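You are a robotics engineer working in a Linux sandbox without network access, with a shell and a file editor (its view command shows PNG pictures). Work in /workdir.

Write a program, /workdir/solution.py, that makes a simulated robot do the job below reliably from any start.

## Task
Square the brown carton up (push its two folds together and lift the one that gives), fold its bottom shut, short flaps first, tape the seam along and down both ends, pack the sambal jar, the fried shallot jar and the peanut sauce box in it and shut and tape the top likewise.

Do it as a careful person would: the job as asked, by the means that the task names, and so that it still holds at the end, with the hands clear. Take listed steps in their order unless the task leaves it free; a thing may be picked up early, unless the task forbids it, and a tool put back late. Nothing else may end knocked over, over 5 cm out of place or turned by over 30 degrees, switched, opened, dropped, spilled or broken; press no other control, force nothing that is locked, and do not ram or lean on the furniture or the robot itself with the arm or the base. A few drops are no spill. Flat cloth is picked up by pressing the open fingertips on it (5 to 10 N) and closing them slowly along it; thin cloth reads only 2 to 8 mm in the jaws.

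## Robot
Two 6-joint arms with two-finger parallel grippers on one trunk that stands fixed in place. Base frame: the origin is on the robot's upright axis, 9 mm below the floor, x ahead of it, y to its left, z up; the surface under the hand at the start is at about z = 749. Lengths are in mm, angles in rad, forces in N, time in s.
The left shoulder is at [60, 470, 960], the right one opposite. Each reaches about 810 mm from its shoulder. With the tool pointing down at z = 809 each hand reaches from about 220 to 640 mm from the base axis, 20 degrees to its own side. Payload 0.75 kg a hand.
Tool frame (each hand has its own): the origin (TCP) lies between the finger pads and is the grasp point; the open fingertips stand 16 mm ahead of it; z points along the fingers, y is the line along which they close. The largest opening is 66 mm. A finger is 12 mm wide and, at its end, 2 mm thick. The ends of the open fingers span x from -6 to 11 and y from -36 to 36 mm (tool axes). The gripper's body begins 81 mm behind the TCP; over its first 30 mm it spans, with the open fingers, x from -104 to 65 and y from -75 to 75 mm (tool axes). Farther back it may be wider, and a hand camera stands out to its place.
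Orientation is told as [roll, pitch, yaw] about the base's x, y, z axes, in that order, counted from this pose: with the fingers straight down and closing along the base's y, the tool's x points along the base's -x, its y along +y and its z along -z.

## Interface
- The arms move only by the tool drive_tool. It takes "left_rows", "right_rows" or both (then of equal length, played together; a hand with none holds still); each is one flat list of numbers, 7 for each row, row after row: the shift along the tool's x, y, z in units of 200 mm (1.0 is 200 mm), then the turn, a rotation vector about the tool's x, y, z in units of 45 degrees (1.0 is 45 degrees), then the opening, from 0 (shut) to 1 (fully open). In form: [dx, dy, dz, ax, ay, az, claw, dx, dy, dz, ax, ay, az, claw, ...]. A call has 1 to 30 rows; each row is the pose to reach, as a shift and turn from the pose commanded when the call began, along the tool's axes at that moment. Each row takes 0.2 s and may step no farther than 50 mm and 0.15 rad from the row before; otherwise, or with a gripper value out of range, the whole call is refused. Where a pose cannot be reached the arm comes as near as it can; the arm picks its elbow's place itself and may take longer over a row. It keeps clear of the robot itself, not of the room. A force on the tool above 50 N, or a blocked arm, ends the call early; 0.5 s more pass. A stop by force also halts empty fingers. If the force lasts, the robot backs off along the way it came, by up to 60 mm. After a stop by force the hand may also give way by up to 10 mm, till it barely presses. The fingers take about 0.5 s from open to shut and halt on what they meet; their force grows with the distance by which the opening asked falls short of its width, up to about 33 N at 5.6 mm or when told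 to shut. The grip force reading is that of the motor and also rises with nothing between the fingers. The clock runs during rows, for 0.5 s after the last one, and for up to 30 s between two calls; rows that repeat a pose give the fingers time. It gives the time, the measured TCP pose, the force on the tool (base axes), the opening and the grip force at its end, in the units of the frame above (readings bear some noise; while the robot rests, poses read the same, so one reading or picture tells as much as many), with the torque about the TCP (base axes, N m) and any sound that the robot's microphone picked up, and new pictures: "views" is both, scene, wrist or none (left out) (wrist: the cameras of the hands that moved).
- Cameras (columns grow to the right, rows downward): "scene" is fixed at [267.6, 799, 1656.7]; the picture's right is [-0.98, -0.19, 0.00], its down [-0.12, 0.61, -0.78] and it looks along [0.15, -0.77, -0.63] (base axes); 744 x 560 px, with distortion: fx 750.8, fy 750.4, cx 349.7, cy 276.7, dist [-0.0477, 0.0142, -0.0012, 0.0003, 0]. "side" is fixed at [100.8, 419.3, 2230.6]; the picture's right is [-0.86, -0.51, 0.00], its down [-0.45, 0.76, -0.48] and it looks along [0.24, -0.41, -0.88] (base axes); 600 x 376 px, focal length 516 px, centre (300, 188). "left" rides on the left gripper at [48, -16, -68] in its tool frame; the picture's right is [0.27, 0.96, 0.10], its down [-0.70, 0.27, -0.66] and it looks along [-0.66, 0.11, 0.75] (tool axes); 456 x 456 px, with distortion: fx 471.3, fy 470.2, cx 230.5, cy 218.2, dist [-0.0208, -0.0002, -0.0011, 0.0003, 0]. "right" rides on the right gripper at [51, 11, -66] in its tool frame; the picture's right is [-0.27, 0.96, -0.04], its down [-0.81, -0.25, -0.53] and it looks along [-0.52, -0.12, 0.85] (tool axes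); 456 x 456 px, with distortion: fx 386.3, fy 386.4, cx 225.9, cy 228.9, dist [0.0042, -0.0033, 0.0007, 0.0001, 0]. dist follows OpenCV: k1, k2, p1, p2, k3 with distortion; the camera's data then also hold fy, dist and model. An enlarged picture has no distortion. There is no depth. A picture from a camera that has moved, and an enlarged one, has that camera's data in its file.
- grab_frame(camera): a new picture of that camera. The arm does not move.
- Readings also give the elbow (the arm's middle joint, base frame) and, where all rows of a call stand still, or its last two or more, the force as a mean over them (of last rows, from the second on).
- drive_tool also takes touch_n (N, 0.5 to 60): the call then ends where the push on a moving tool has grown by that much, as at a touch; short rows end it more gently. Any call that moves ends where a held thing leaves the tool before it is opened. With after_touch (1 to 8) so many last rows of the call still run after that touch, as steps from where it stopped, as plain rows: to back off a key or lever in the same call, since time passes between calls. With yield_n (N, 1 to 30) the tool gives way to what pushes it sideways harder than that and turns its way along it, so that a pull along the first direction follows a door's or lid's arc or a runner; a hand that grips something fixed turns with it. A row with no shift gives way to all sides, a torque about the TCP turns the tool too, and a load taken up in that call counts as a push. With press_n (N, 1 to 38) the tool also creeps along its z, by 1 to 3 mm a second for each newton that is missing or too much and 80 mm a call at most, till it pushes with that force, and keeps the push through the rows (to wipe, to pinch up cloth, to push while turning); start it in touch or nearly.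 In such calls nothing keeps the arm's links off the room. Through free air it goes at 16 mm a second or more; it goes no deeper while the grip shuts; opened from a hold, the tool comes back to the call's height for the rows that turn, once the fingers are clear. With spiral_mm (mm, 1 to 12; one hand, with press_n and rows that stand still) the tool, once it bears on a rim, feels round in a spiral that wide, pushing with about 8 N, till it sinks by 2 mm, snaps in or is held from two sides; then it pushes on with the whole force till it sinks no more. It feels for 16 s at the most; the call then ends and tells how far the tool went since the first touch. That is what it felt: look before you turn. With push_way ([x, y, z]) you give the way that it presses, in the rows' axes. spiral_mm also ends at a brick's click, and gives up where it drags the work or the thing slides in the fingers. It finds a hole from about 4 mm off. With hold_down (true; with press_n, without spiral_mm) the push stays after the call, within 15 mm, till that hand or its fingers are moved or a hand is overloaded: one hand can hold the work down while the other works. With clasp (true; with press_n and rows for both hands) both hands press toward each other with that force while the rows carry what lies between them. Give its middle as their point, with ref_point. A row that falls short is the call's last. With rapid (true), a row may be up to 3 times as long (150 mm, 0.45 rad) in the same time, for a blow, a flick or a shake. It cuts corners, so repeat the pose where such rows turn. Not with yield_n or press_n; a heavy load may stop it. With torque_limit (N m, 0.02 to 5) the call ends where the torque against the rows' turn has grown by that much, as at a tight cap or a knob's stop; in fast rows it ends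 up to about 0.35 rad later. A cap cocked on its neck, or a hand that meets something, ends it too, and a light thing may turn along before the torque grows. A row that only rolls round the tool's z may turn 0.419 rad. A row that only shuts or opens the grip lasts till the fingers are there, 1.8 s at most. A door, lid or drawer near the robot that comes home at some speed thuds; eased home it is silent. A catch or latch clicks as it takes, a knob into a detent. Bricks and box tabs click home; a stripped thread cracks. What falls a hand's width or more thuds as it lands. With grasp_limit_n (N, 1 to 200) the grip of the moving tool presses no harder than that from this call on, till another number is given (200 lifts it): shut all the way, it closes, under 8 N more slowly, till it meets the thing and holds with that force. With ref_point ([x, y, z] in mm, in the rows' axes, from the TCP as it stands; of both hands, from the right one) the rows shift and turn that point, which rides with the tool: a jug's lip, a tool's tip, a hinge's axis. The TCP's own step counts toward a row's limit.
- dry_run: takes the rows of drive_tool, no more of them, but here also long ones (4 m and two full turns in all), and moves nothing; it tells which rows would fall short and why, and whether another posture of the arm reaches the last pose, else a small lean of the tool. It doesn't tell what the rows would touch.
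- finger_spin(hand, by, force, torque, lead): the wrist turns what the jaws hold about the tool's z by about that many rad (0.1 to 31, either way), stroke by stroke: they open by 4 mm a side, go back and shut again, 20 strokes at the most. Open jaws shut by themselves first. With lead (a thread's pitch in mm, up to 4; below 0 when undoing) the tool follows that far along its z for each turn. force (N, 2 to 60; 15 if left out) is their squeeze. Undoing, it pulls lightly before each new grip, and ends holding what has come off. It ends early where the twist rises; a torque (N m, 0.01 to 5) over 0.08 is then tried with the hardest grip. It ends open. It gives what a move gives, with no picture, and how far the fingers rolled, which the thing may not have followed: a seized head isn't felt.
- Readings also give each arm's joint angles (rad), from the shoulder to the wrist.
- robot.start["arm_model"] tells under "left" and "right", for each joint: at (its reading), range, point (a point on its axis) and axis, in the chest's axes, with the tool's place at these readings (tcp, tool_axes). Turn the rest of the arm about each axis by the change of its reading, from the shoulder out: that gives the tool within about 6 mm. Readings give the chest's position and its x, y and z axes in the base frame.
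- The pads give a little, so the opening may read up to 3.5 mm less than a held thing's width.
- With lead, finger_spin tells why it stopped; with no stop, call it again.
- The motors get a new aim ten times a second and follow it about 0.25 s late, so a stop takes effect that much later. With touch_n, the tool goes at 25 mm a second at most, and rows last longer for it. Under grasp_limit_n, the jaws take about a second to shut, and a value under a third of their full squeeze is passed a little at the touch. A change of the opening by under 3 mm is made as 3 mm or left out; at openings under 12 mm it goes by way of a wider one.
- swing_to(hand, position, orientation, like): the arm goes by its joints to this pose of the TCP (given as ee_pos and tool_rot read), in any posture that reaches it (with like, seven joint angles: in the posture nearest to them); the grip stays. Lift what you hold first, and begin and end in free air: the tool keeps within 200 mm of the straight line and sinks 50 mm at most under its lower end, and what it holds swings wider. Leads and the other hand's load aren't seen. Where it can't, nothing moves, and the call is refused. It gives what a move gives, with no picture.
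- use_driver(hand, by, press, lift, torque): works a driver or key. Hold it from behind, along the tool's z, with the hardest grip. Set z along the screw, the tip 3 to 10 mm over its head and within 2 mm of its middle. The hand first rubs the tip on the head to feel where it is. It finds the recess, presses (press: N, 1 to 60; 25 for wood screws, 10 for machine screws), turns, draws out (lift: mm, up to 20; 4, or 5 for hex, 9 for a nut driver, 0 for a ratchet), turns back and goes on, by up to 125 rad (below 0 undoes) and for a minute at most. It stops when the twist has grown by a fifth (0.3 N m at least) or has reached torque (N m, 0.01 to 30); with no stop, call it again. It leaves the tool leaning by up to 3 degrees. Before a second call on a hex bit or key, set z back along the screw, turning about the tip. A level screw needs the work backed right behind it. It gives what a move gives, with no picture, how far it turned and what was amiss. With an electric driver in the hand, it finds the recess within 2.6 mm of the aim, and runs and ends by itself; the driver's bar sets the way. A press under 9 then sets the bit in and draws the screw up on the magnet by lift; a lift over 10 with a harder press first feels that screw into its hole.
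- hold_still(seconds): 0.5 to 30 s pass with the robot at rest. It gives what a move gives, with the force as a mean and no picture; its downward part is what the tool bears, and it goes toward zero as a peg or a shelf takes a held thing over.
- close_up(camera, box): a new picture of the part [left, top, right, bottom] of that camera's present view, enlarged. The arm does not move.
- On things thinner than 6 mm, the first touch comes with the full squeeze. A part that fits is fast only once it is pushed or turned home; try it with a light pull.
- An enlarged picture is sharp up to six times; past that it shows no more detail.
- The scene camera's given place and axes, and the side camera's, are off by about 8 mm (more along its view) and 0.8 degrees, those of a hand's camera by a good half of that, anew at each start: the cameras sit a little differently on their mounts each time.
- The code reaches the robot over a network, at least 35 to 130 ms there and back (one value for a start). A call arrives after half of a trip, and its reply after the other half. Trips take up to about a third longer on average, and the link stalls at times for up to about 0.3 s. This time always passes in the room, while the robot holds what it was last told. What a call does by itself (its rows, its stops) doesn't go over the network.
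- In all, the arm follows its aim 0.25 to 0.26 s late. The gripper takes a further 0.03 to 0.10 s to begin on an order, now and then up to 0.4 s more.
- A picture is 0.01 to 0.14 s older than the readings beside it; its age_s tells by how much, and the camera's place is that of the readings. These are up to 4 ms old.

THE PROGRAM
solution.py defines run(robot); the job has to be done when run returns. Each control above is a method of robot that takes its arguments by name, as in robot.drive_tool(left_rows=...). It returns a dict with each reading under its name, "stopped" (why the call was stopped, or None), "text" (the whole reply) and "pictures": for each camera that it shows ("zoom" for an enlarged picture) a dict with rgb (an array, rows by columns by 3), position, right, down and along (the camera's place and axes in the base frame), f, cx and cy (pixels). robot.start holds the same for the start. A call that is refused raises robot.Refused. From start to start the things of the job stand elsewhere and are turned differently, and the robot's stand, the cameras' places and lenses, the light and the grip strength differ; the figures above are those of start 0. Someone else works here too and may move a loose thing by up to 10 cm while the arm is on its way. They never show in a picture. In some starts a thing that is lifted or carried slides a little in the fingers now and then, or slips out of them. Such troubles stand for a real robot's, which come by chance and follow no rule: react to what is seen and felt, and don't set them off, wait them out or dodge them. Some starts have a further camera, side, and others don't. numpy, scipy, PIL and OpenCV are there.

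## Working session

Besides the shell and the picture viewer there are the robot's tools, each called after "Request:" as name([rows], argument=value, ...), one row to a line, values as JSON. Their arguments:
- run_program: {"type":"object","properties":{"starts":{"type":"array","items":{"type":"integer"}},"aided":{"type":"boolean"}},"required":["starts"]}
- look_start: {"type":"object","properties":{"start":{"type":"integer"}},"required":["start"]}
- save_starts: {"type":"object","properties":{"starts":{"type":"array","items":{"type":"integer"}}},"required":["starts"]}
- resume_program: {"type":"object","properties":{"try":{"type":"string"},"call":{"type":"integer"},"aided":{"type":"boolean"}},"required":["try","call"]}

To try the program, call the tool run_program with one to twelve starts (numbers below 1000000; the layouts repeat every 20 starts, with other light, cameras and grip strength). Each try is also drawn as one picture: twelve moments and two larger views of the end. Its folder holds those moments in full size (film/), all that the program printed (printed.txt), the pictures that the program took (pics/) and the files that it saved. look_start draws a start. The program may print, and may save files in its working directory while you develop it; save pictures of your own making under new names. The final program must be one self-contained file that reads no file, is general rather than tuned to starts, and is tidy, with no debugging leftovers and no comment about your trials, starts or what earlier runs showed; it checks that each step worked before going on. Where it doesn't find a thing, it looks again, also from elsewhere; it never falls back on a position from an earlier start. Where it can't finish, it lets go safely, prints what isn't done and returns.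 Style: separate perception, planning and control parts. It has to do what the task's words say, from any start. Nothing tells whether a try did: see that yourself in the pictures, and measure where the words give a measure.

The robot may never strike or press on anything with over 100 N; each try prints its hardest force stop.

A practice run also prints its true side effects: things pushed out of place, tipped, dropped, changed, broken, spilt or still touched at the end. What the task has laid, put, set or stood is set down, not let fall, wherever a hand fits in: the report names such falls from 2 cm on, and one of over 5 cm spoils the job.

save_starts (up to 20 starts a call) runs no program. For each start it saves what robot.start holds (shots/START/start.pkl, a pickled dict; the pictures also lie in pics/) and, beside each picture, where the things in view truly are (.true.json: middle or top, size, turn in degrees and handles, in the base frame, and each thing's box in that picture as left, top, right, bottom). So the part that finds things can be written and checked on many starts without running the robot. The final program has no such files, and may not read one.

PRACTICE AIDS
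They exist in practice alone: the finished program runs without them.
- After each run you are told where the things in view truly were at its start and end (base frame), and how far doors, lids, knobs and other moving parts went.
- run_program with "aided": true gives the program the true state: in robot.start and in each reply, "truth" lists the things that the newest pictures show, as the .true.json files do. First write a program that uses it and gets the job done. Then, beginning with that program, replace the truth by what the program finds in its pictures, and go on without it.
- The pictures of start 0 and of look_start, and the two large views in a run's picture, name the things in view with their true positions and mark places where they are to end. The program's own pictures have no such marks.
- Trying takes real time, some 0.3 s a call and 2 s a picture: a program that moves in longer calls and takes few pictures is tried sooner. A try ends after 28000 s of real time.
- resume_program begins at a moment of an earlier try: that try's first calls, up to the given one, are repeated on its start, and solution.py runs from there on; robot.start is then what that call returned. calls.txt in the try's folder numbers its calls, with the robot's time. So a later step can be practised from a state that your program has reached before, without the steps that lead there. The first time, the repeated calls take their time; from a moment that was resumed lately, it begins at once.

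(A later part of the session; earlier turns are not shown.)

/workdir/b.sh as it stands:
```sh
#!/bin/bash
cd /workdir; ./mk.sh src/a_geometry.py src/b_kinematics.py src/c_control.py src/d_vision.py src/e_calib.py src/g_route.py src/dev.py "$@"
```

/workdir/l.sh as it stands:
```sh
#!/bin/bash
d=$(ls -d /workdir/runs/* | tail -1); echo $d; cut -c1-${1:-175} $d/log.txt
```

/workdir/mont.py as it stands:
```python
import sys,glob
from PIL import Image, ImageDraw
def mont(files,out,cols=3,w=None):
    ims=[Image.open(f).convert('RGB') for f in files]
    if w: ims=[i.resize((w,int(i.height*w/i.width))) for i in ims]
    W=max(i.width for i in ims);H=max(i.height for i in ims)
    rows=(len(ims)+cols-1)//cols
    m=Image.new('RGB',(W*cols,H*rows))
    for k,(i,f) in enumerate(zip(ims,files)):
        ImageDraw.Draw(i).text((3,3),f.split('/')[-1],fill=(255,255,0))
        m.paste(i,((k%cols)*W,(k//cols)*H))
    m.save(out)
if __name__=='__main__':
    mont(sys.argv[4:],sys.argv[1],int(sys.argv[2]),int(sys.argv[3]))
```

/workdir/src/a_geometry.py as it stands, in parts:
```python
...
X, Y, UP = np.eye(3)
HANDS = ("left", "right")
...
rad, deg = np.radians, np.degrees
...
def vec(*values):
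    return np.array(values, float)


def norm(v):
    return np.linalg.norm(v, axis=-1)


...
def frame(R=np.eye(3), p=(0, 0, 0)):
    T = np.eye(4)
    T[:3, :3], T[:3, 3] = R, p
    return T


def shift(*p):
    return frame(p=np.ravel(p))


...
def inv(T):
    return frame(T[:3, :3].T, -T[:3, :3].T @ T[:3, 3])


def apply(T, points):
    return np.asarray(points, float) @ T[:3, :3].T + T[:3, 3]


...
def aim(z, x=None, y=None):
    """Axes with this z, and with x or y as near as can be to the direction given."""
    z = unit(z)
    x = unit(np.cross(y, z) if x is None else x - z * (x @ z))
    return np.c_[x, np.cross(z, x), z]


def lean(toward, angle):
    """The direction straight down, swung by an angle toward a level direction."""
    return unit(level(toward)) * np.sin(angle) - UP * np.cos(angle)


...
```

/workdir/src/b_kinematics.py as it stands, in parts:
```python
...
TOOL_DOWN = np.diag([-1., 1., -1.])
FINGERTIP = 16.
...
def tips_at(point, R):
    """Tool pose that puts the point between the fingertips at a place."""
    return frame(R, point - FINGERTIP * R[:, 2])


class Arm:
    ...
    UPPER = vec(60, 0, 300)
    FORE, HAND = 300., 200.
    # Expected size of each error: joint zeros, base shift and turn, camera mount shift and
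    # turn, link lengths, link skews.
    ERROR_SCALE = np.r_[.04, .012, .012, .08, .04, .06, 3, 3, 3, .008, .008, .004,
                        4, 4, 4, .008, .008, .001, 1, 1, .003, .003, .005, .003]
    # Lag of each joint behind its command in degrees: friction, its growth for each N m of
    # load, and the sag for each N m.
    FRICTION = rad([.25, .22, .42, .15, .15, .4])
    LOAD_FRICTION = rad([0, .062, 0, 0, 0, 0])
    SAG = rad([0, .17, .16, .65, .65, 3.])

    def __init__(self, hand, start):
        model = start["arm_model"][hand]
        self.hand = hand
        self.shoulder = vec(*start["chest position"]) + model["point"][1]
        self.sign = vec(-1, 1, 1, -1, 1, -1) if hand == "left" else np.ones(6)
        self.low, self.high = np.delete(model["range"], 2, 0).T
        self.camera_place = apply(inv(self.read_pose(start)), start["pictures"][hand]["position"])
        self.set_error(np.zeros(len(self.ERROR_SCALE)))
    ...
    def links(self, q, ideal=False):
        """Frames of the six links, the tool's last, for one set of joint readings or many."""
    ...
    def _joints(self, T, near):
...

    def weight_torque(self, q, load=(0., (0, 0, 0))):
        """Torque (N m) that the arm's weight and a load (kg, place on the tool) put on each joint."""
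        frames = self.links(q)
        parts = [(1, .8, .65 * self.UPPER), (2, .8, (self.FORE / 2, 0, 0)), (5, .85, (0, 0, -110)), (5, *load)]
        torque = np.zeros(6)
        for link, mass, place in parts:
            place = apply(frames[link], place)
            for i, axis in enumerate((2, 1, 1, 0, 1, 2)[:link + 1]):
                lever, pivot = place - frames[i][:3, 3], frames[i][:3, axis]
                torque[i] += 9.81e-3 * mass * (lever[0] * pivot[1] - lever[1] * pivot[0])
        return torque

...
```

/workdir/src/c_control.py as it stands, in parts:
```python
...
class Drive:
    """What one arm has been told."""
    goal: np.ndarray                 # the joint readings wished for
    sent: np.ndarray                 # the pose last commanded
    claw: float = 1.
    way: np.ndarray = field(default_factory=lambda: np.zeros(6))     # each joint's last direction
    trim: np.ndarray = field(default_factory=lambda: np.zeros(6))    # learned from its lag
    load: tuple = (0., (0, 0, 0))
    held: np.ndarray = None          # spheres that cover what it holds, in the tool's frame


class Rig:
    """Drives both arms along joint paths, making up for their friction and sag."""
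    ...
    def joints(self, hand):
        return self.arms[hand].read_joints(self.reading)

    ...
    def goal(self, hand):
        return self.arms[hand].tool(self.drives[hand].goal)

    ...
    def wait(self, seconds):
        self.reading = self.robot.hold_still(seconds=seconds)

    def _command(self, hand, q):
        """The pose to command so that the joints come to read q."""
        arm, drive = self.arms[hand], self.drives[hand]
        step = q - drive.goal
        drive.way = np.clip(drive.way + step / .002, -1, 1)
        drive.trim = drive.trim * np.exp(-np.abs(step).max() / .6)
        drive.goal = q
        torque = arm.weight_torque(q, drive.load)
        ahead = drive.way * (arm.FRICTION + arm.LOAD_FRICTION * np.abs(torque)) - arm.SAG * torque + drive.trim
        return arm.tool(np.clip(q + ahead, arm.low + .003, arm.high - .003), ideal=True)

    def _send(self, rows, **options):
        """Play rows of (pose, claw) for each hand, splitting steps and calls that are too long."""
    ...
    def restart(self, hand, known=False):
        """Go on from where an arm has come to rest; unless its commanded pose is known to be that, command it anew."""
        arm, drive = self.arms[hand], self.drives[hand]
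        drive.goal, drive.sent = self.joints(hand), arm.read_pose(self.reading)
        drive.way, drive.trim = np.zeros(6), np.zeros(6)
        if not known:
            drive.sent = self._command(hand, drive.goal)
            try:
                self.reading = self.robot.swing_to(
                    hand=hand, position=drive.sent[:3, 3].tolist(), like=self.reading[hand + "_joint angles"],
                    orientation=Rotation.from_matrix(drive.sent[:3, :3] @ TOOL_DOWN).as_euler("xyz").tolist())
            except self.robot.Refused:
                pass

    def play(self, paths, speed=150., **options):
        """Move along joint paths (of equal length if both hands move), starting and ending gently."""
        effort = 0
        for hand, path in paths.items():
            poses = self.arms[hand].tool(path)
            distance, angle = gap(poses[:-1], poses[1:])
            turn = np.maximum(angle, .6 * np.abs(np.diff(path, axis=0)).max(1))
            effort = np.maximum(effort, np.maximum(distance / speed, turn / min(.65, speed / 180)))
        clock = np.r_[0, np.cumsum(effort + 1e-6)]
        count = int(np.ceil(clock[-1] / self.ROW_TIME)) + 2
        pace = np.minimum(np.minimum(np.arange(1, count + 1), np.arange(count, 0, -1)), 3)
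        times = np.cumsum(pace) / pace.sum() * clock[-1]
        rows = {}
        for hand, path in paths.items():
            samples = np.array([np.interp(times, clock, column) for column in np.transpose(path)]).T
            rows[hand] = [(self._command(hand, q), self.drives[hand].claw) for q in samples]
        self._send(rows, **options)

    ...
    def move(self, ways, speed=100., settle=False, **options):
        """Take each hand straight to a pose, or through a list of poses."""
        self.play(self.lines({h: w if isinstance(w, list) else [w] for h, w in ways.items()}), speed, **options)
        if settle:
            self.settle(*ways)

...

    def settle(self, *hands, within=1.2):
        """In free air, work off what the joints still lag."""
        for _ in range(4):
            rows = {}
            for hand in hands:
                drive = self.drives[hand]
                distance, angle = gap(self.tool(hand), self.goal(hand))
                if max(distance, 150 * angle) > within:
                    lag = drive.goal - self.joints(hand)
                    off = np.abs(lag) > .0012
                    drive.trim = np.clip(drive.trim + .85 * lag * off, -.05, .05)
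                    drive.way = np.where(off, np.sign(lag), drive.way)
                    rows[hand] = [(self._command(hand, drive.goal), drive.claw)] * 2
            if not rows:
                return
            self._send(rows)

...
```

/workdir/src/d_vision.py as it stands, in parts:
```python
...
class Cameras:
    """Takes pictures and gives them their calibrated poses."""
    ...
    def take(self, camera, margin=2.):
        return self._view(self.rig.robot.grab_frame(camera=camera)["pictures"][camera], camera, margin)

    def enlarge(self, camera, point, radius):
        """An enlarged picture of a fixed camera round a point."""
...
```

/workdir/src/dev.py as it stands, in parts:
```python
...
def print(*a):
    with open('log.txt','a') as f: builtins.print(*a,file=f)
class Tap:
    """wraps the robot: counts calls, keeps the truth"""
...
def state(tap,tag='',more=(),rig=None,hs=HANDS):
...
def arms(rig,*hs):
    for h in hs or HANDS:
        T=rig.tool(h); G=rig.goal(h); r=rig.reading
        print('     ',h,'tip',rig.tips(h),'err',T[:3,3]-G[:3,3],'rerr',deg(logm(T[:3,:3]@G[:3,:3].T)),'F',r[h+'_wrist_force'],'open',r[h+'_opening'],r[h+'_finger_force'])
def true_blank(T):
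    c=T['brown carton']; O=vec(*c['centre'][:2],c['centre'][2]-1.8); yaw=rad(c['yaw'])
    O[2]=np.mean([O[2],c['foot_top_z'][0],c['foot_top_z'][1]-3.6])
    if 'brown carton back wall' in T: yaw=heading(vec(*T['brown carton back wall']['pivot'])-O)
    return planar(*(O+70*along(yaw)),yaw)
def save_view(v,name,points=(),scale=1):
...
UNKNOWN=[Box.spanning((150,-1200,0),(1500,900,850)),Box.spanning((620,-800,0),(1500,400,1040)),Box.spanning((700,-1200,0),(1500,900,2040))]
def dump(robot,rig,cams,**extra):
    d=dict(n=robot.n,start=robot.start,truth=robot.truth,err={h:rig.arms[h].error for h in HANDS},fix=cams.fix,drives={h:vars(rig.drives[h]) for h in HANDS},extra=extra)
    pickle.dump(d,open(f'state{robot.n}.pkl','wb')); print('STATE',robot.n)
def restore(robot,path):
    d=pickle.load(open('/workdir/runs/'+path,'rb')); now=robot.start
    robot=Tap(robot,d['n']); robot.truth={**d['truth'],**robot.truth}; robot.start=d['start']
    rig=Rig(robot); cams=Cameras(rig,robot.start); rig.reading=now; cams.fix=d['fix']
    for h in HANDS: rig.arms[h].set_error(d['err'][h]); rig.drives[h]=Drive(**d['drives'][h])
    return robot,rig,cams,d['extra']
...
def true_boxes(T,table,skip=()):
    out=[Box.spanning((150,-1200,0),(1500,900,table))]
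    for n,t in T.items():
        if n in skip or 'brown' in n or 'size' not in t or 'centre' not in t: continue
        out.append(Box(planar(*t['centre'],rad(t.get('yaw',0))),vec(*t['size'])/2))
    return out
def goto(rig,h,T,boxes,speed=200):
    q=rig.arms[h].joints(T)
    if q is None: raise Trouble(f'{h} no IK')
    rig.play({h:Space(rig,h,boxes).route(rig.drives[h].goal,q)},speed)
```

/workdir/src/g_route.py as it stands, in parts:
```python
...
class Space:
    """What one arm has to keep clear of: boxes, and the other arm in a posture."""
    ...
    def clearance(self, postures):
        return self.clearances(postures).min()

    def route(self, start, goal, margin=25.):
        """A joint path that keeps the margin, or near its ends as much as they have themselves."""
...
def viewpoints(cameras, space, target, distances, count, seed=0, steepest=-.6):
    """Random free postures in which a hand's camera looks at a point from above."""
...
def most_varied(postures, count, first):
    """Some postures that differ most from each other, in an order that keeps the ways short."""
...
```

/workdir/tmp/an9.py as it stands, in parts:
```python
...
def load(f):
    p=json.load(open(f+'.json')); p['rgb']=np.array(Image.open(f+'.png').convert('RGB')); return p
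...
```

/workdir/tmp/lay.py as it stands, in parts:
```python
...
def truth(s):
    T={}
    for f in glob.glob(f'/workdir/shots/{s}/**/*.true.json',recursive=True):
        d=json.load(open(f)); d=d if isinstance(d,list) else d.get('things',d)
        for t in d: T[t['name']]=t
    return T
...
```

```bash
cd /workdir && ./l.sh; d=$(ls -d runs/* | tail -1); python3 mont.py tmp/m.png 2 560 $d/a214.png $d/a208.png $d/a178.png $d/a110.png
```

```text
/workdir/runs/011_start11
[51] down: carton [401, -71, 749] yaw -68 tilt 0 bw=178 lw=2 |l e[ 1.7 -1.1  2.6] F[-6, 12, 3] o66.0|r e[ 0.5 -0.4  0.2] F[-9, 0, 4] o66.0
STATE 51
[52] 240,4: carton [401, -71, 749] yaw -68 tilt 0 bw=178 lw=2 |l e[ 1.7 -1.1  2.6] F[-7, 11, 3] o66.0|r e[ 0.2 -0.4 -0.2] F[12, 1, -6] o66.0
[53] 234,4: carton [400, -67, 749] yaw -68 tilt 0 bw=178 lw=2 |l e[ 1.7 -1.1  2.6] F[-8, 11, 4] o66.0|r e[ 0.1 -1.5 -0.5] F[12, 0, -6] o66.0
[54] 230,4: carton [398, -64, 749] yaw -68 tilt 0 bw=178 lw=2 |l e[ 1.7 -1.1  2.6] F[-7, 12, 2] o66.0|r e[ 0.2 -1.4 -0.6] F[10, 0, -6] o66.0
[55] 226,4: carton [398, -63, 749] yaw -68 tilt 0 bw=178 lw=2 |l e[ 1.5 -0.9  2.6] F[-8, 12, 2] o66.0|r e[ 1.9 -4.1 -0.9] F[12, 0, -7] o66.0
[56] 222,4: carton [398, -63, 749] yaw -68 tilt 0 bw=178 lw=2 |l e[ 1.3 -0.6  2.6] F[-7, 12, 3] o66.0|r e[ 3.  -7.3 -0.9] F[13, -1, -6] o66.0
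[57] 218,5: carton [398, -63, 749] yaw -68 tilt 0 bw=178 lw=2 |l e[ 1.2 -0.2  2.5] F[-7, 12, 3] o66.0|r e[  4.8 -10.5  -1.5] F[12, -3, -7] o66.0
[58] 214,7: carton [398, -62, 750] yaw -68 tilt 0 bw=178 lw=2 |l e[1.1 0.2 2.5] F[-7, 12, 5] o66.0|r e[  7.1 -13.5  -2.2] F[11, -4, -7] o66.0
[60] 212,12: carton [398, -62, 752] yaw -68 tilt 1 bw=178 lw=2 |l e[1.  0.4 2.5] F[-7, 12, 4] o66.0|r e[  7.9 -15.   -1.3] F[12, -3, -6] o66.0
[61] 210,20: carton [398, -62, 755] yaw -68 tilt 3 bw=178 lw=2 |l e[0.6 0.5 2.6] F[-6, 11, 4] o66.0|r e[  7.5 -14.3  -1.6] F[13, -3, -6] o66.0
[62] 208,35: carton [398, -62, 761] yaw -68 tilt 7 bw=178 lw=2 |l e[0.8 0.4 2.5] F[-7, 11, 4] o66.0|r e[ 3.2 -8.5 -1.4] F[12, -2, -6] o66.0
[64] 204,55: carton [398, -61, 768] yaw -68 tilt 11 bw=178 lw=2 |l e[1.  0.2 2.5] F[-7, 10, 4] o66.0|r e[ 2.3 -4.8 -0.6] F[12, 1, -5] o66.0
[65] 195,78: carton [397, -60, 775] yaw -68 tilt 15 bw=178 lw=2 |l e[ 1.1 -0.   2.5] F[-8, 10, 4] o66.0|r e[ 0.7 -3.4 -2.5] F[6, -1, -6] o66.0
[66] 178,100: carton [396, -58, 784] yaw -68 tilt 20 bw=178 lw=2 |l e[1.4 0.2 2.3] F[-6, 12, 3] o66.0|r e[ 0.5 -4.  -2.1] F[5, -1, -6] o66.0
[68] 156,115: carton [395, -56, 792] yaw -68 tilt 25 bw=178 lw=2 |l e[ 1.5 -0.   2.1] F[-6, 10, 4] o66.0|r e[ 1.6 -2.  -0.9] F[10, 2, -4] o66.0
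[69] 133,122: carton [395, -53, 797] yaw -68 tilt 29 bw=178 lw=2 |l e[ 1.5 -0.1  2.1] F[-6, 11, 2] o66.0|r e[ 1.4 -2.2 -0.9] F[9, 2, -3] o66.0
[70] 110,124: carton [394, -51, 801] yaw -68 tilt 31 bw=178 lw=2 |l e[ 1.5 -0.1  2.1] F[-6, 11, 4] o66.0|r e[ 2.8 -4.3  0.4] F[10, 1, -3] o66.0
[72] 90,122: carton [395, -50, 801] yaw -67 tilt 31 bw=178 lw=2 |l e[1.5 1.1 1.9] F[0, 3, 4] o66.0|r e[ 17.6 -20.    1.9] F[4, -9, 6] o66.0
[73] released: carton [400, -65, 798] yaw -68 tilt 29 bw=178 lw=2 
[74] 5s: carton [400, -65, 798] yaw -68 tilt 29 bw=178 lw=2 
[75] 25s: carton [400, -65, 798] yaw -68 tilt 29 bw=178 lw=2 
```

View /workdir/tmp/m.png

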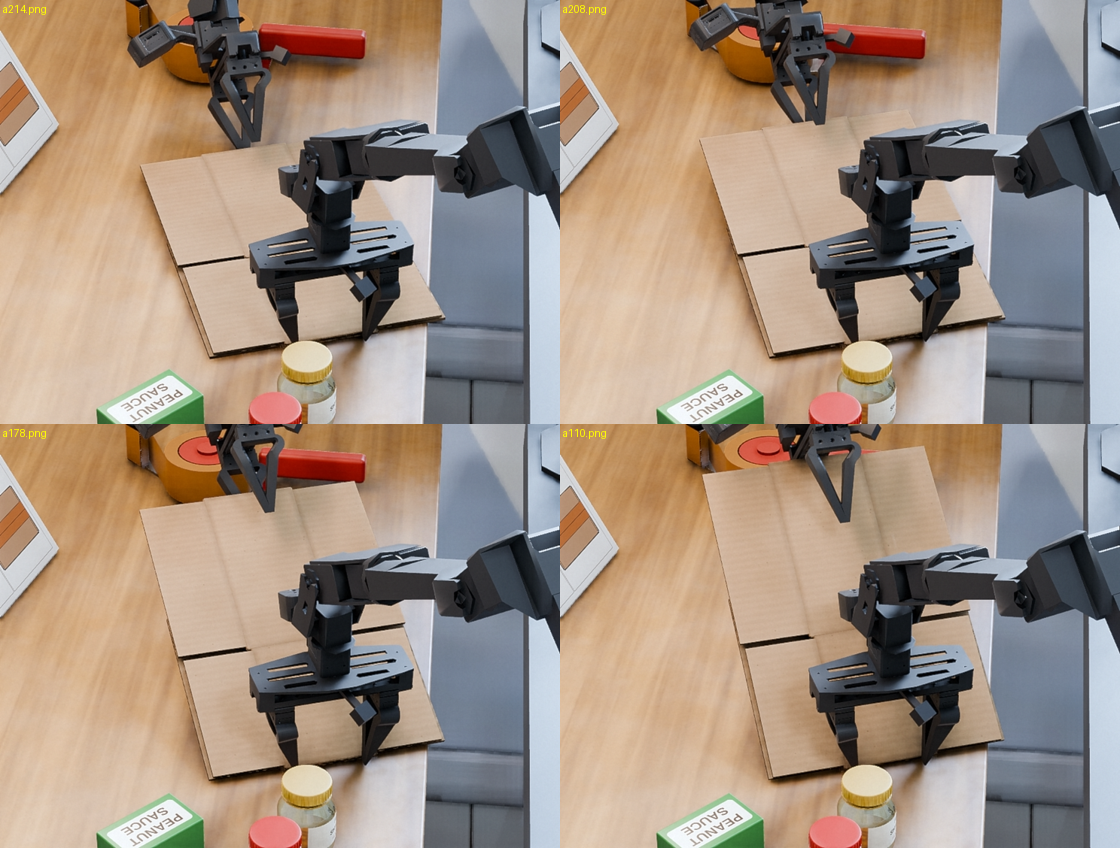

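```bash
cd /workdir && cat > exp/e7.py <<'E'
LOG=[]
_old=Rig._send
def _new(self,rows,**o):
    _old(self,rows,**o)
    for h in rows:
        a=self.arms[h]; q=self.joints(h); qc=a._joints(shift(-a.shoulder)@self.drives[h].sent,q)
        fr=a.links(q,True); p=fr[5][:3,3]; F=vec(*self.reading[h+'_wrist_force']); M=vec(*self.reading[h+'_moment'])
        tau=[fr[i][:3,ax]@(M+np.cross(p-fr[i][:3,3],F)/1000) for i,ax in enumerate((2,1,1,0,1,2))]
        LOG.append(dict(h=h,q=q,qc=qc,tau=tau,w=a.weight_torque(q),way=self.drives[h].way.copy(),goal=self.drives[h].goal.copy()))
Rig._send=_new
def run(robot):
    robot=Tap(robot); rig=Rig(robot); cams=Cameras(rig,robot.start)
    for h in HANDS: rig.restart(h)
    home={h:rig.arms[h].joints(frame(TOOL_DOWN,(300,s*640,1060))) for h,s in zip(HANDS,(1,-1))}
    def go(h,q,v=220): rig.play({h:Space(rig,h,UNKNOWN).route(rig.drives[h].goal,q)},v)
    for h in HANDS: go(h,home[h])
    rnd=np.random.default_rng(1)
    for h,s in zip(HANDS,(1,-1)):
        vp=viewpoints(cams,Space(rig,h,UNKNOWN),vec(450,s*150,650),(330,560),60,steepest=-.3)
        for q in most_varied(vp,16,home[h]):
            go(h,q)
            for k in range(5):
                rig.play({h:np.array([rig.drives[h].goal,q+rnd.uniform(-.025,.025,6)])},60)
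        go(h,home[h])
    pickle.dump(LOG,open('log.pkl','wb'))
E
./b.sh exp/e7.py
```

```text
(no output)
```

Request:
run_program(starts=[16,36,19], aided=true)

```text
start 16: the program ran to its end; ended at 315 s after 198 calls; force stops 0; side effects: none; picture: runs/012_start16/film.png
truly, at the start (base frame, mm): sambal jar middle [294.0, 131.0, 771.0], turned -112.0 degrees; brown carton inside top [294.0, -66.0, 806.0], turned -73.0 degrees; fried shallot jar middle [309.0, 214.0, 771.0], turned -96.0 degrees; peanut sauce box middle [433.0, 152.0, 754.0], turned 26.0 degrees; brown carton left bottom flap middle [249.0, -48.0, 741.0], turned to 0.0 degrees (shut 90.0, open 0.0); brown carton front bottom flap middle [254.0, -78.0, 735.0], turned to 0.0 degrees (shut 90.0, open 0.0); brown carton left wall middle [326.0, -25.0, 741.0], turned to 2.0 degrees (shut 90.0, open 0.0); brown carton back bottom flap middle [295.0, -212.0, 743.0], turned to 0.0 degrees (shut 90.0, open 0.0); brown carton back wall middle [375.0, -188.0, 743.0], turned to 178.0 degrees (shut 90.0, open 0.0); brown carton right bottom flap middle [308.0, -240.0, 737.0], turned to -0.0 degrees (shut 90.0, open 0.0); brown carton left top flap middle [402.0, -2.0, 741.0], turned to 0.0 degrees (shut 90.0, open 0.0); brown carton right wall middle [384.0, -217.0, 737.0], turned to 2.0 degrees (shut 90.0, open 0.0); brown carton front top flap middle [415.0, -29.0, 735.0], turned to 0.0 degrees (shut 90.0, open 0.0); brown carton back top flap middle [455.0, -163.0, 743.0], turned to 0.0 degrees (shut 90.0, open 0.0); brown carton right top flap middle [460.0, -193.0, 737.0], turned to -0.0 degrees (shut 90.0, open 0.0)
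truly, at the end (base frame, mm): sambal jar middle [294.0, 131.0, 771.0], turned -112.0 degrees; brown carton inside top [294.0, -66.0, 806.0], turned -73.0 degrees; fried shallot jar middle [309.0, 214.0, 771.0], turned -96.0 degrees; peanut sauce box middle [433.0, 152.0, 754.0], turned 26.0 degrees; red tape gun middle [454.0, -565.0, 762.0], turned 35.0 degrees
truly, parts that move: brown carton left bottom flap turns from 90 (shut) to 0 (open) degrees: 0 at the start, 0 to 0 on the way, 0 at the end; brown carton front bottom flap turns from 90 (shut) to 0 (open) degrees: 0 at the start, 0 to 0 on the way, 0 at the end; brown carton left wall turns from 90 (shut) to 0 (open) degrees: 2 at the start, 2 to 2 on the way, 2 at the end; brown carton back bottom flap turns from 90 (shut) to 0 (open) degrees: 0 at the start, 0 to 0 on the way, 0 at the end; brown carton back wall turns from 90 (shut) to 0 (open) degrees: 178 at the start, 178 to 178 on the way, 178 at the end; brown carton right bottom flap turns from 90 (shut) to 0 (open) degrees: -0 at the start, -0 to -0 on the way, -0 at the end; brown carton left top flap turns from 90 (shut) to 0 (open) degrees: 0 at the start, 0 to 0 on the way, 0 at the end; brown carton right wall turns from 90 (shut) to 0 (open) degrees: 2 at the start, 2 to 2 on the way, 2 at the end

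start 36: the program ran to its end; ended at 326 s after 199 calls; force stops 0; side effects: none; picture: runs/012_start36/film.png
truly, at the start (base frame, mm): sambal jar middle [294.0, 131.0, 771.0], turned -112.0 degrees; brown carton inside top [294.0, -66.0, 806.0], turned -73.0 degrees; fried shallot jar middle [309.0, 214.0, 771.0], turned -96.0 degrees; peanut sauce box middle [433.0, 152.0, 754.0], turned 26.0 degrees; brown carton left wall middle [326.0, -25.0, 741.0], turned to 2.0 degrees (shut 90.0, open 0.0); brown carton back wall middle [375.0, -188.0, 743.0], turned to 178.0 degrees (shut 90.0, open 0.0); brown carton left bottom flap middle [249.0, -49.0, 741.0], turned to 0.0 degrees (shut 90.0, open 0.0); brown carton left top flap middle [402.0, -2.0, 741.0], turned to 0.0 degrees (shut 90.0, open 0.0); brown carton front bottom flap middle [254.0, -78.0, 735.0], turned to 0.0 degrees (shut 90.0, open 0.0); brown carton front top flap middle [414.0, -30.0, 735.0], turned to 0.0 degrees (shut 90.0, open 0.0); brown carton back bottom flap middle [295.0, -212.0, 743.0], turned to 0.0 degrees (shut 90.0, open 0.0); brown carton back top flap middle [455.0, -163.0, 743.0], turned to 0.0 degrees (shut 90.0, open 0.0); brown carton right wall middle [384.0, -217.0, 737.0], turned to 2.0 degrees (shut 90.0, open 0.0); brown carton right bottom flap middle [308.0, -240.0, 737.0], turned to -0.0 degrees (shut 90.0, open 0.0); brown carton right top flap middle [460.0, -193.0, 737.0], turned to -0.0 degrees (shut 90.0, open 0.0); checked tea towel middle [606.0, 404.0, 755.0], its own corners [[579.0, 476.0, 734.0], [694.0, 469.0, 734.0], [607.0, 343.0, 734.0], [470.0, 379.0, 734.0]], 21% lying open
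truly, at the end (base frame, mm): sambal jar middle [294.0, 131.0, 771.0], turned -112.0 degrees; brown carton inside top [294.0, -66.0, 806.0], turned -73.0 degrees; fried shallot jar middle [309.0, 214.0, 771.0], turned -96.0 degrees; peanut sauce box middle [433.0, 152.0, 754.0], turned 26.0 degrees; red tape gun middle [454.0, -565.0, 762.0], turned 35.0 degrees
truly, parts that move: brown carton left wall turns from 90 (shut) to 0 (open) degrees: 2 at the start, 2 to 2 on the way, 2 at the end; brown carton back wall turns from 90 (shut) to 0 (open) degrees: 178 at the start, 178 to 178 on the way, 178 at the end; brown carton left bottom flap turns from 90 (shut) to 0 (open) degrees: 0 at the start, 0 to 0 on the way, 0 at the end; brown carton left top flap turns from 90 (shut) to 0 (open) degrees: 0 at the start, 0 to 0 on the way, 0 at the end; brown carton front bottom flap turns from 90 (shut) to 0 (open) degrees: 0 at the start, 0 to 0 on the way, 0 at the end; brown carton front top flap turns from 90 (shut) to 0 (open) degrees: 0 at the start, 0 to 0 on the way, 0 at the end; brown carton back bottom flap turns from 90 (shut) to 0 (open) degrees: 0 at the start, 0 to 0 on the way, 0 at the end; brown carton back top flap turns from 90 (shut) to 0 (open) degrees: 0 at the start, 0 to 0 on the way, 0 at the end

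start 19: the program crashed; ended at 27 s after 16 calls; force stops 0; side effects: none; picture: runs/012_start19/film.png
truly, at the start (base frame, mm): sambal jar middle [417.0, 41.0, 788.0], turned -106.0 degrees; brown carton inside top [407.0, -98.0, 822.0], turned -111.0 degrees; fried shallot jar middle [451.0, 157.0, 788.0], turned -108.0 degrees; peanut sauce box middle [528.0, 61.0, 768.0], turned 139.0 degrees; brown carton left bottom flap middle [383.0, -56.0, 756.0], turned to 0.0 degrees (shut 90.0, open 0.0); brown carton front bottom flap middle [368.0, -83.0, 750.0], turned to 0.0 degrees (shut 90.0, open 0.0); brown carton left wall middle [457.0, -85.0, 756.0], turned to 2.0 degrees (shut 90.0, open 0.0); brown carton back bottom flap middle [318.0, -214.0, 759.0], turned to 0.0 degrees (shut 90.0, open 0.0); brown carton right bottom flap middle [311.0, -243.0, 752.0], turned to -0.0 degrees (shut 90.0, open 0.0); brown carton left top flap middle [532.0, -114.0, 756.0], turned to 0.0 degrees (shut 90.0, open 0.0); brown carton back wall middle [396.0, -244.0, 759.0], turned to 178.0 degrees (shut 90.0, open 0.0); brown carton front top flap middle [525.0, -143.0, 750.0], turned to 0.0 degrees (shut 90.0, open 0.0); brown carton right wall middle [386.0, -272.0, 752.0], turned to 2.0 degrees (shut 90.0, open 0.0); brown carton back top flap middle [475.0, -274.0, 759.0], turned to 0.0 degrees (shut 90.0, open 0.0); brown carton right top flap middle [460.0, -301.0, 752.0], turned to -0.0 degrees (shut 90.0, open 0.0)
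truly, at the end (base frame, mm): sambal jar middle [417.0, 41.0, 788.0], turned -106.0 degrees; brown carton inside top [407.0, -98.0, 822.0], turned -111.0 degrees; fried shallot jar middle [451.0, 157.0, 788.0], turned -108.0 degrees; peanut sauce box middle [528.0, 61.0, 768.0], turned 139.0 degrees; red tape gun middle [428.0, -529.0, 777.0], turned -53.0 degrees
truly, parts that move: brown carton left bottom flap turns from 90 (shut) to 0 (open) degrees: 0 at the start, 0 to 0 on the way, 0 at the end; brown carton front bottom flap turns from 90 (shut) to 0 (open) degrees: 0 at the start, 0 to 0 on the way, 0 at the end; brown carton left wall turns from 90 (shut) to 0 (open) degrees: 2 at the start, 2 to 2 on the way, 2 at the end; brown carton back bottom flap turns from 90 (shut) to 0 (open) degrees: 0 at the start, 0 to 0 on the way, 0 at the end; brown carton right bottom flap turns from 90 (shut) to 0 (open) degrees: -0 at the start, -0 to -0 on the way, -0 at the end; brown carton left top flap turns from 90 (shut) to 0 (open) degrees: 0 at the start, 0 to 0 on the way, 0 at the end; brown carton back wall turns from 90 (shut) to 0 (open) degrees: 178 at the start, 178 to 178 on the way, 178 at the end; brown carton front top flap turns from 90 (shut) to 0 (open) degrees: 0 at the start, 0 to 0 on the way, 0 at the end
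Traceback (most recent call last):
  File "solution.py", line 1068, in run
    go(h,q)
    ~~^^^^^
  File "solution.py", line 1062, in go
    def go(h,q,v=220): rig.play({h:Space(rig,h,UNKNOWN).route(rig.drives[h].goal,q)},v)
                                   ~~~~~~~~~~~~~~~~~~~~~~~~~~^^^^^^^^^^^^^^^^^^^^^^
  File "solution.py", line 893, in route
    corners = [start, goal] if free(start, goal) else self._search(start, goal, free, weights)
                                                      ~~~~~~~~~~~~^^^^^^^^^^^^^^^^^^^^^^^^^^^^
  File "solution.py", line 931, in _search
    raise Trouble(f"the {self.arm.hand} arm finds no free way")
<run_path>.Trouble: the left arm finds no free way
```

```bash
cd /workdir && cat > tmp/an10.py <<'E'
import pickle,glob,numpy as np
np.set_printoptions(precision=3,suppress=True,linewidth=200)
for f in sorted(glob.glob('runs/012_*/log.pkl')):
    L=pickle.load(open(f,'rb'))
    for h in('left','right'):
        D=[l for l in L if l['h']==h]; g=lambda k:np.array([l[k] for l in D])
        dq=g('qc')-g('q'); tau=g('tau'); w=g('w'); way=g('way'); out=[]
        for j in range(6):
            A=np.c_[-tau[:,j],-w[:,j]]; c=np.linalg.lstsq(A,dq[:,j],rcond=None)[0]; r=np.degrees(np.std(A@c-dq[:,j]))
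            B=np.c_[way[:,j],way[:,j]*abs(w[:,j])*(j in(1,2)),-w[:,j]]; d=np.linalg.lstsq(B,dq[:,j],rcond=None)[0]
            out.append([1/c[0],np.degrees(c[1]),r,*np.degrees(d),np.degrees(np.std(B@d-dq[:,j])),np.degrees(np.std((g('goal')-g('q'))[:,j]))])
        print(f[5:16],h)
        for n,row in zip(('kp','sagF','res','fric','lfric','sag','res','track'),np.array(out).T): print('  ',n,row)
E
python3 tmp/an10.py
```

```text
012_start16 left
   kp [ 2634.03    199.472   286.715   838.494 -5655.208    27.333]
   sagF [ 0.     0.134  0.17   0.696  0.538 -0.   ]
   res [0.267 0.486 0.206 0.269 0.203 0.248]
   fric [0.255 0.21  0.383 0.191 0.135 0.254]
   lfric [0.    0.066 0.025 0.    0.    0.   ]
   sag [0.    0.151 0.173 0.666 0.502 0.   ]
   res [0.106 0.134 0.154 0.195 0.153 0.216]
   track [0.106 0.146 0.16  0.198 0.16  0.258]
012_start16 right
   kp [  615.093   167.686   291.339   792.201 -1848.511    26.385]
   sagF [ 0.     0.125  0.139  0.595  0.57  -0.   ]
   res [0.31  0.436 0.173 0.289 0.199 0.301]
   fric [0.303 0.176 0.307 0.199 0.139 0.253]
   lfric [0.    0.077 0.037 0.    0.    0.   ]
   sag [0.    0.155 0.147 0.609 0.559 0.   ]
   res [0.106 0.13  0.134 0.217 0.149 0.284]
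   track [0.12  0.156 0.135 0.222 0.149 0.319]
012_start36 left
   kp [2899.458  186.263  358.351  664.82  3337.519   26.059]
   sagF [ 0.     0.134  0.117  0.615  0.484 -0.   ]
   res [0.296 0.545 0.307 0.208 0.241 0.197]
   fric [0.289 0.203 0.669 0.148 0.156 0.253]
   lfric [ 0.     0.069 -0.088  0.     0.     0.   ]
   sag [ 0.     0.158  0.124  0.621  0.476 -0.   ]
   res [0.118 0.178 0.276 0.151 0.189 0.198]
   track [0.123 0.187 0.285 0.151 0.183 0.243]
012_start36 right
   kp [  656.566   194.313   277.605 -3895.622 -2164.404    22.943]
   sagF [0.    0.122 0.169 0.617 0.44  0.   ]
   res [0.319 0.459 0.228 0.29  0.211 0.31 ]
   fric [0.292 0.147 0.456 0.138 0.134 0.251]
   lfric [0.    0.083 0.001 0.    0.    0.   ]
   sag [0.    0.151 0.175 0.547 0.419 0.   ]
   res [0.141 0.131 0.186 0.255 0.169 0.31 ]
   track [0.148 0.144 0.189 0.258 0.182 0.348]
```

```bash
cd /workdir && python3 - <<'E'
p='src/b_kinematics.py'; s=open(p).read()
s=s.replace("""    FRICTION = rad([.25, .22, .42, .15, .15, .4])
    LOAD_FRICTION = rad([0, .062, 0, 0, 0, 0])
    SAG = rad([0, .17, .16, .65, .65, 3.])
""","""    FRICTION = rad([.28, .19, .44, .17, .14, .27])
    LOAD_FRICTION = rad([0, .072, 0, 0, 0, 0])
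    SAG = rad([0, .155, .16, .61, .5, 3.])
    STIFFNESS = vec(56, 300, 260, 80, 60, 18)      # N m for each rad
""")
s=s.replace('''    def weight_torque(self''','''    def levers(self, q):
        """How far (m) the fingertips go along the base's axes for each rad of each joint."""
        frames = self.links(q)
        tips = apply(frames[5], FINGERTIP * UP)
        return np.array([np.cross(T[:3, axis], tips - T[:3, 3]) for T, axis in zip(frames, (2, 1, 1, 0, 1, 2))]) / 1000

    def weight_torque(self''')
open(p,'w').write(s)
p='src/c_control.py'; s=open(p).read()
s=s.replace("""    load: tuple = (0., (0, 0, 0))
""","""    push: np.ndarray = field(default_factory=lambda: np.zeros(3))    # force of the fingertips, in N
    load: tuple = (0., (0, 0, 0))
""")
s=s.replace("""+ drive.trim
        return""","""+ drive.trim
        if drive.push.any():
            ahead += arm.levers(q) @ drive.push / arm.STIFFNESS
        return""")
s=s.replace('''    def play(self, paths, speed=150., **options):
        """Move along joint paths (of equal length if both hands move), starting and ending gently."""''','''    def play(self, paths, speed=150., push=None, **options):
        """Move along joint paths (of equal length if both hands move), starting and ending gently.

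        On the way, the force with which a hand pushes changes to the one given for it in push.
        """''')
s=s.replace("""        count = int(np.ceil(clock[-1] / self.ROW_TIME)) + 2
""","""        forces = {h: (self.drives[h].push, (push or {}).get(h, self.drives[h].push)) for h in paths}
        count = int(np.ceil(max(clock[-1] / self.ROW_TIME, *(norm(b - a) / 4 for a, b in forces.values())))) + 2
""")
s=s.replace("""        rows = {}
        for hand, path in paths.items():
            samples = np.array([np.interp(times, clock, column) for column in np.transpose(path)]).T
            rows[hand] = [(self._command(hand, q), self.drives[hand].claw) for q in samples]
""","""        rows = {h: [] for h in paths}
        for hand, path in paths.items():
            samples = np.array([np.interp(times, clock, column) for column in np.transpose(path)]).T
            for q, force in zip(samples, np.linspace(*forces[hand], count + 1)[1:]):
                self.drives[hand].push = force
                rows[hand].append((self._command(hand, q), self.drives[hand].claw))
""")
s=s.replace('''    def settle(self''','''    def press(self, forces):
        """Change the force with which hands push, where they are."""
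        self.play({h: np.array([self.drives[h].goal] * 2) for h in forces}, push=forces)

    def settle(self''')
open(p,'w').write(s)
E
head -12 exp/e7.py | grep -v "^def run" | grep -v "robot=Tap" > exp/logq.py
cat > exp/e6.py <<'E'
def run(robot):
    robot,rig,cams,x=restore(robot,'010_start11/state47.pkl'); B=x['blank']; u,v=B[:3,0],B[:3,1]; table=B[2,3]
    boxes=true_boxes(robot.truth,table)
    P=lambda a,b,c: apply(B,(a-70,b,c))
    RR=aim(lean(-u,rad(15)),x=u)
    S=lambda a,z: tips_at(P(a,0,z),RR)
    rig.press({'left':-15*UP+3*u}); state(robot,'left',rig=rig)
    rig.move({'right':[S(250,3.5),S(234,3.5)]},40); state(robot,'down',rig=rig); dump(robot,rig,cams,**x)
    save_view(cams.take('right'),'r0'); save_view(cams.take('left'),'l0'); cams.take('side')
    try:
      for f in (5,10,15,20,25,30):
        rig.drives['right'].goal=rig.arms['right'].joints(S(apply(inv(B),rig.tips('right'))[0]+70,3.5+f*.5),rig.drives['right'].goal)
        rig.press({'right':-f*u,'left':-15*UP+.8*f*u}); state(robot,f'{f}',rig=rig)
        rig.wait(1); state(robot,f'{f}',rig=rig,hs=['right'])
        if robot.truth['brown carton left wall']['now']>8: break
    except Stopped as e: print(e); state(robot)
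    save_view(cams.enlarge('scene',P(70,0,30),220),f'a')
    pickle.dump(LOG,open('log.pkl','wb'))
E
./b.sh exp/logq.py exp/e6.py
```

```text
(no output)
```

Request:
resume_program(try="010_start11", call=47, aided=true)

```text
start 11: the program ran to its end; ended at 116 s after 13 calls; force stops 0; side effects: the hand isn't clear of carton; picture: runs/013_start11/film.png
truly, at the start (base frame, mm): brown carton middle [401.0, -71.0, 749.0], turned -68.0 degrees; sambal jar middle [391.0, 219.0, 785.0], turned -80.0 degrees; brown carton inside top [362.0, -87.0, 821.0], turned -68.0 degrees; fried shallot jar middle [372.0, 146.0, 785.0], turned -81.0 degrees; peanut sauce box middle [507.0, 186.0, 768.0], turned 49.0 degrees; brown carton left bottom flap middle [316.0, -73.0, 756.0], turned to 0.0 degrees (shut 90.0, open 0.0); brown carton front bottom flap middle [324.0, -102.0, 749.0], turned to 0.0 degrees (shut 90.0, open 0.0); brown carton left top flap middle [464.0, -13.0, 756.0], turned to 0.0 degrees (shut 90.0, open 0.0); brown carton left wall middle [390.0, -43.0, 756.0], turned to 2.0 degrees (shut 90.0, open 0.0); brown carton back bottom flap middle [376.0, -232.0, 758.0], turned to 0.0 degrees (shut 90.0, open 0.0); brown carton front top flap middle [479.0, -40.0, 749.0], turned to 0.0 degrees (shut 90.0, open 0.0); brown carton back wall middle [453.0, -201.0, 758.0], turned to 178.0 degrees (shut 90.0, open 0.0); brown carton back top flap middle [531.0, -170.0, 758.0], turned to 0.0 degrees (shut 90.0, open 0.0)
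truly, at the end (base frame, mm): brown carton middle [400.0, -66.0, 749.0], turned -68.0 degrees; sambal jar middle [391.0, 219.0, 785.0], turned -80.0 degrees; brown carton inside top [361.0, -81.0, 821.0], turned -68.0 degrees; fried shallot jar middle [372.0, 146.0, 785.0], turned -81.0 degrees; peanut sauce box middle [507.0, 186.0, 768.0], turned 49.0 degrees; brown carton left wall middle [389.0, -38.0, 756.0], turned to 2.0 degrees (shut 90.0, open 0.0); brown carton right wall middle [463.0, -224.0, 752.0], turned to 2.0 degrees (shut 90.0, open 0.0); brown carton back wall middle [452.0, -196.0, 758.0], turned to 178.0 degrees (shut 90.0, open 0.0); brown carton left top flap middle [463.0, -8.0, 756.0], turned to 0.0 degrees (shut 90.0, open 0.0); brown carton left bottom flap middle [315.0, -67.0, 756.0], turned to 0.0 degrees (shut 90.0, open 0.0); brown carton front top flap middle [478.0, -35.0, 749.0], turned to -0.0 degrees (shut 90.0, open 0.0); brown carton front bottom flap middle [322.0, -96.0, 749.0], turned to 0.0 degrees (shut 90.0, open 0.0); brown carton back top flap middle [530.0, -165.0, 758.0], turned to 0.0 degrees (shut 90.0, open 0.0); brown carton back bottom flap middle [374.0, -226.0, 758.0], turned to 0.0 degrees (shut 90.0, open 0.0); red tape gun middle [522.0, -502.0, 777.0], turned -2.0 degrees; carton leaflet middle [848.0, -139.0, 880.0], turned -102.0 degrees
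truly, parts that move: brown carton left bottom flap turns from 90 (shut) to 0 (open) degrees: 0 at the start, 0 to 0 on the way, 0 at the end; brown carton front bottom flap turns from 90 (shut) to 0 (open) degrees: 0 at the start, 0 to 0.1 on the way, 0 at the end; brown carton left top flap turns from 90 (shut) to 0 (open) degrees: 0 at the start, 0 to 0 on the way, 0 at the end; brown carton left wall turns from 90 (shut) to 0 (open) degrees: 2 at the start, 2 to 2 on the way, 2 at the end; brown carton back bottom flap turns from 90 (shut) to 0 (open) degrees: 0 at the start, 0 to 0 on the way, 0 at the end; brown carton front top flap turns from 90 (shut) to 0 (open) degrees: 0 at the start, 0 to 0 on the way, -0 at the end; brown carton back wall turns from 90 (shut) to 0 (open) degrees: 178 at the start, 178 to 178 on the way, 178 at the end; brown carton back top flap turns from 90 (shut) to 0 (open) degrees: 0 at the start, 0 to 0 on the way, 0 at the end
```

```bash
cd /workdir && ./l.sh; d=$(ls -d runs/* | tail -1); python3 mont.py tmp/m.png 3 500 $d/r0.png $d/l0.png $d/a.png
```

```text
/workdir/runs/013_start11
[48] left: carton [401, -71, 749] yaw -68 tilt 0 bw=178 lw=2 rw=2 |l e[ 2.6 -2.5  0.8] F[4, -3, 16] o65.8|r e[ 0.8 -0.5 -0.6] F[2, 1, 2] o66.0
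[49] down: carton [400, -65, 749] yaw -68 tilt 0 bw=178 lw=2 rw=2 |l e[ 2.6 -2.4  0.8] F[4, -2, 17] o65.8|r e[ 1.8 -2.3 -0.4] F[11, 2, -6] o66.0
STATE 49
[53] 5: carton [400, -65, 750] yaw -68 tilt 0 bw=178 lw=2 rw=2 |l e[ 2.6 -2.4  0.8] F[-2, 7, 17] o65.8|r e[ 0.1  0.1 -0.3] F[2, -6, -5] o66.0
[54] 5: carton [400, -65, 750] yaw -68 tilt 0 bw=178 lw=2 rw=2 |r e[ 0.   0.1 -0.3] F[4, -6, -5] o66.0
[55] 10: carton [400, -65, 751] yaw -68 tilt 1 bw=178 lw=2 rw=2 |l e[ 2.5 -2.5  0.7] F[-1, 7, 17] o65.8|r e[ 0.7  0.2 -0. ] F[16, -9, -5] o66.0
[56] 10: carton [400, -65, 751] yaw -68 tilt 1 bw=178 lw=2 rw=2 |r e[ 0.7  0.2 -0. ] F[14, -9, -6] o66.0
[57] 15: carton [400, -65, 752] yaw -68 tilt 1 bw=178 lw=2 rw=2 |l e[ 2.7 -2.6  0.7] F[1, 6, 20] o66.0|r e[0.1 0.  0.3] F[13, -16, -6] o66.0
[58] 15: carton [400, -65, 752] yaw -68 tilt 1 bw=178 lw=2 rw=2 |r e[0.1 0.  0.3] F[13, -16, -6] o66.0
  !! 59 ['stopped in row 4 (right hand): the arm was blocked (hand on something outside); the commanded pose is now the measured one']
stopped in row 4 (right hand): the arm was blocked (hand on something outside); the commanded pose is now the measured one
[59] : carton [400, -65, 752] yaw -68 tilt 2 bw=178 lw=2 rw=2 
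```

View /workdir/tmp/m.png

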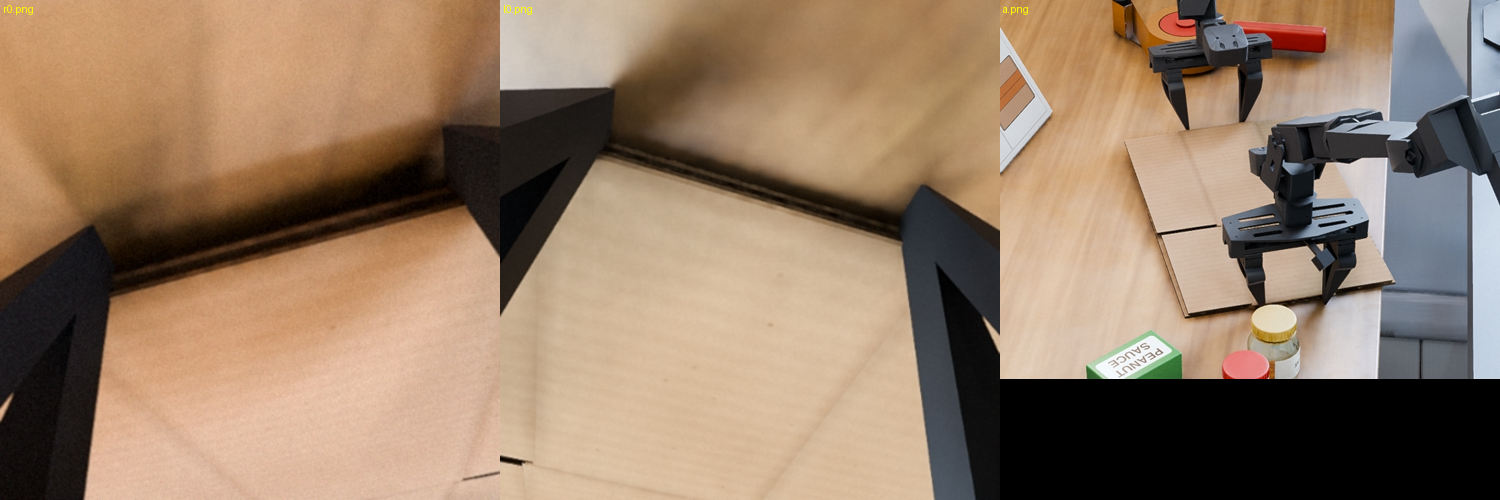

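```bash
cd /workdir && sed -i 's/drive.way, drive.trim = np.zeros(6), np.zeros(6)/drive.way, drive.trim, drive.push = np.zeros(6), np.zeros(6), np.zeros(3)/' src/c_control.py && cat > exp/e6.py <<'E'
def run(robot):
    robot,rig,cams,x=restore(robot,'013_start11/state49.pkl'); B=true_blank(robot.truth); u,v=B[:3,0],B[:3,1]; table=B[2,3]
    boxes=true_boxes(robot.truth,table)
    P=lambda a,b,c: apply(B,(a-70,b,c))
    ang=lambda: robot.truth['brown carton left wall']['now']
    print('tips',apply(inv(B),rig.tips('left'))+[70,0,0],apply(inv(B),rig.tips('right'))+[70,0,0])
    rig.press({'left':0*u})
    rig.move({'left':shift(60*UP-5*u)@rig.goal('left'),'right':shift(60*UP+20*u)@rig.goal('right')})
    R={'right':aim(lean(-u,rad(45)),x=-v),'left':aim(lean(u,rad(35)),x=-v)}
    S=lambda h,a,z: tips_at(P(a,0,z)+33*R[h][:,1]*np.sign(R[h][2,1]),R[h])
    goto(rig,'right',S('right',250,40),boxes); goto(rig,'left',S('left',-110,40),boxes); rig.settle(*HANDS)
    print(Space(rig,'left',boxes[1:]).clearance(rig.arms['left'].joints(S('left',-110,2))))
    for zl,zr in((2.5,7.5),(3.5,9),(1.5,6)):
      try:
        rig.move({'left':[S('left',-108,zl),S('left',-101,zl)],'right':[S('right',248,zr),S('right',240,zr)]},30); state(robot,f'at {zl} {zr}',rig=rig)
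        for f in (5,9,12,15):
            rig.move({'left':S('left',-100,zl),'right':S('right',240,zr+f*.4)},30,push={'right':-f*u,'left':f*u}); state(robot,f'{f} {ang()}',rig=rig)
            if ang()>8: break
        save_view(cams.take('right'),f'r{zr}'); save_view(cams.take('left'),f'l{zr}'); cams.take('side')
        if ang()>8: break
      except Stopped as e: print(e); state(robot)
      rig.press({'left':0*u,'right':0*u})
      rig.move({'left':S('left',-108,zl+2),'right':S('right',248,zr+2)},30)
      B=true_blank(robot.truth)
    dump(robot,rig,cams,**x)
    save_view(cams.enlarge('scene',P(70,0,30),220),f'a')
    pickle.dump(LOG,open('log.pkl','wb'))
E
./b.sh exp/logq.py exp/e6.py
```

```text
(no output)
```

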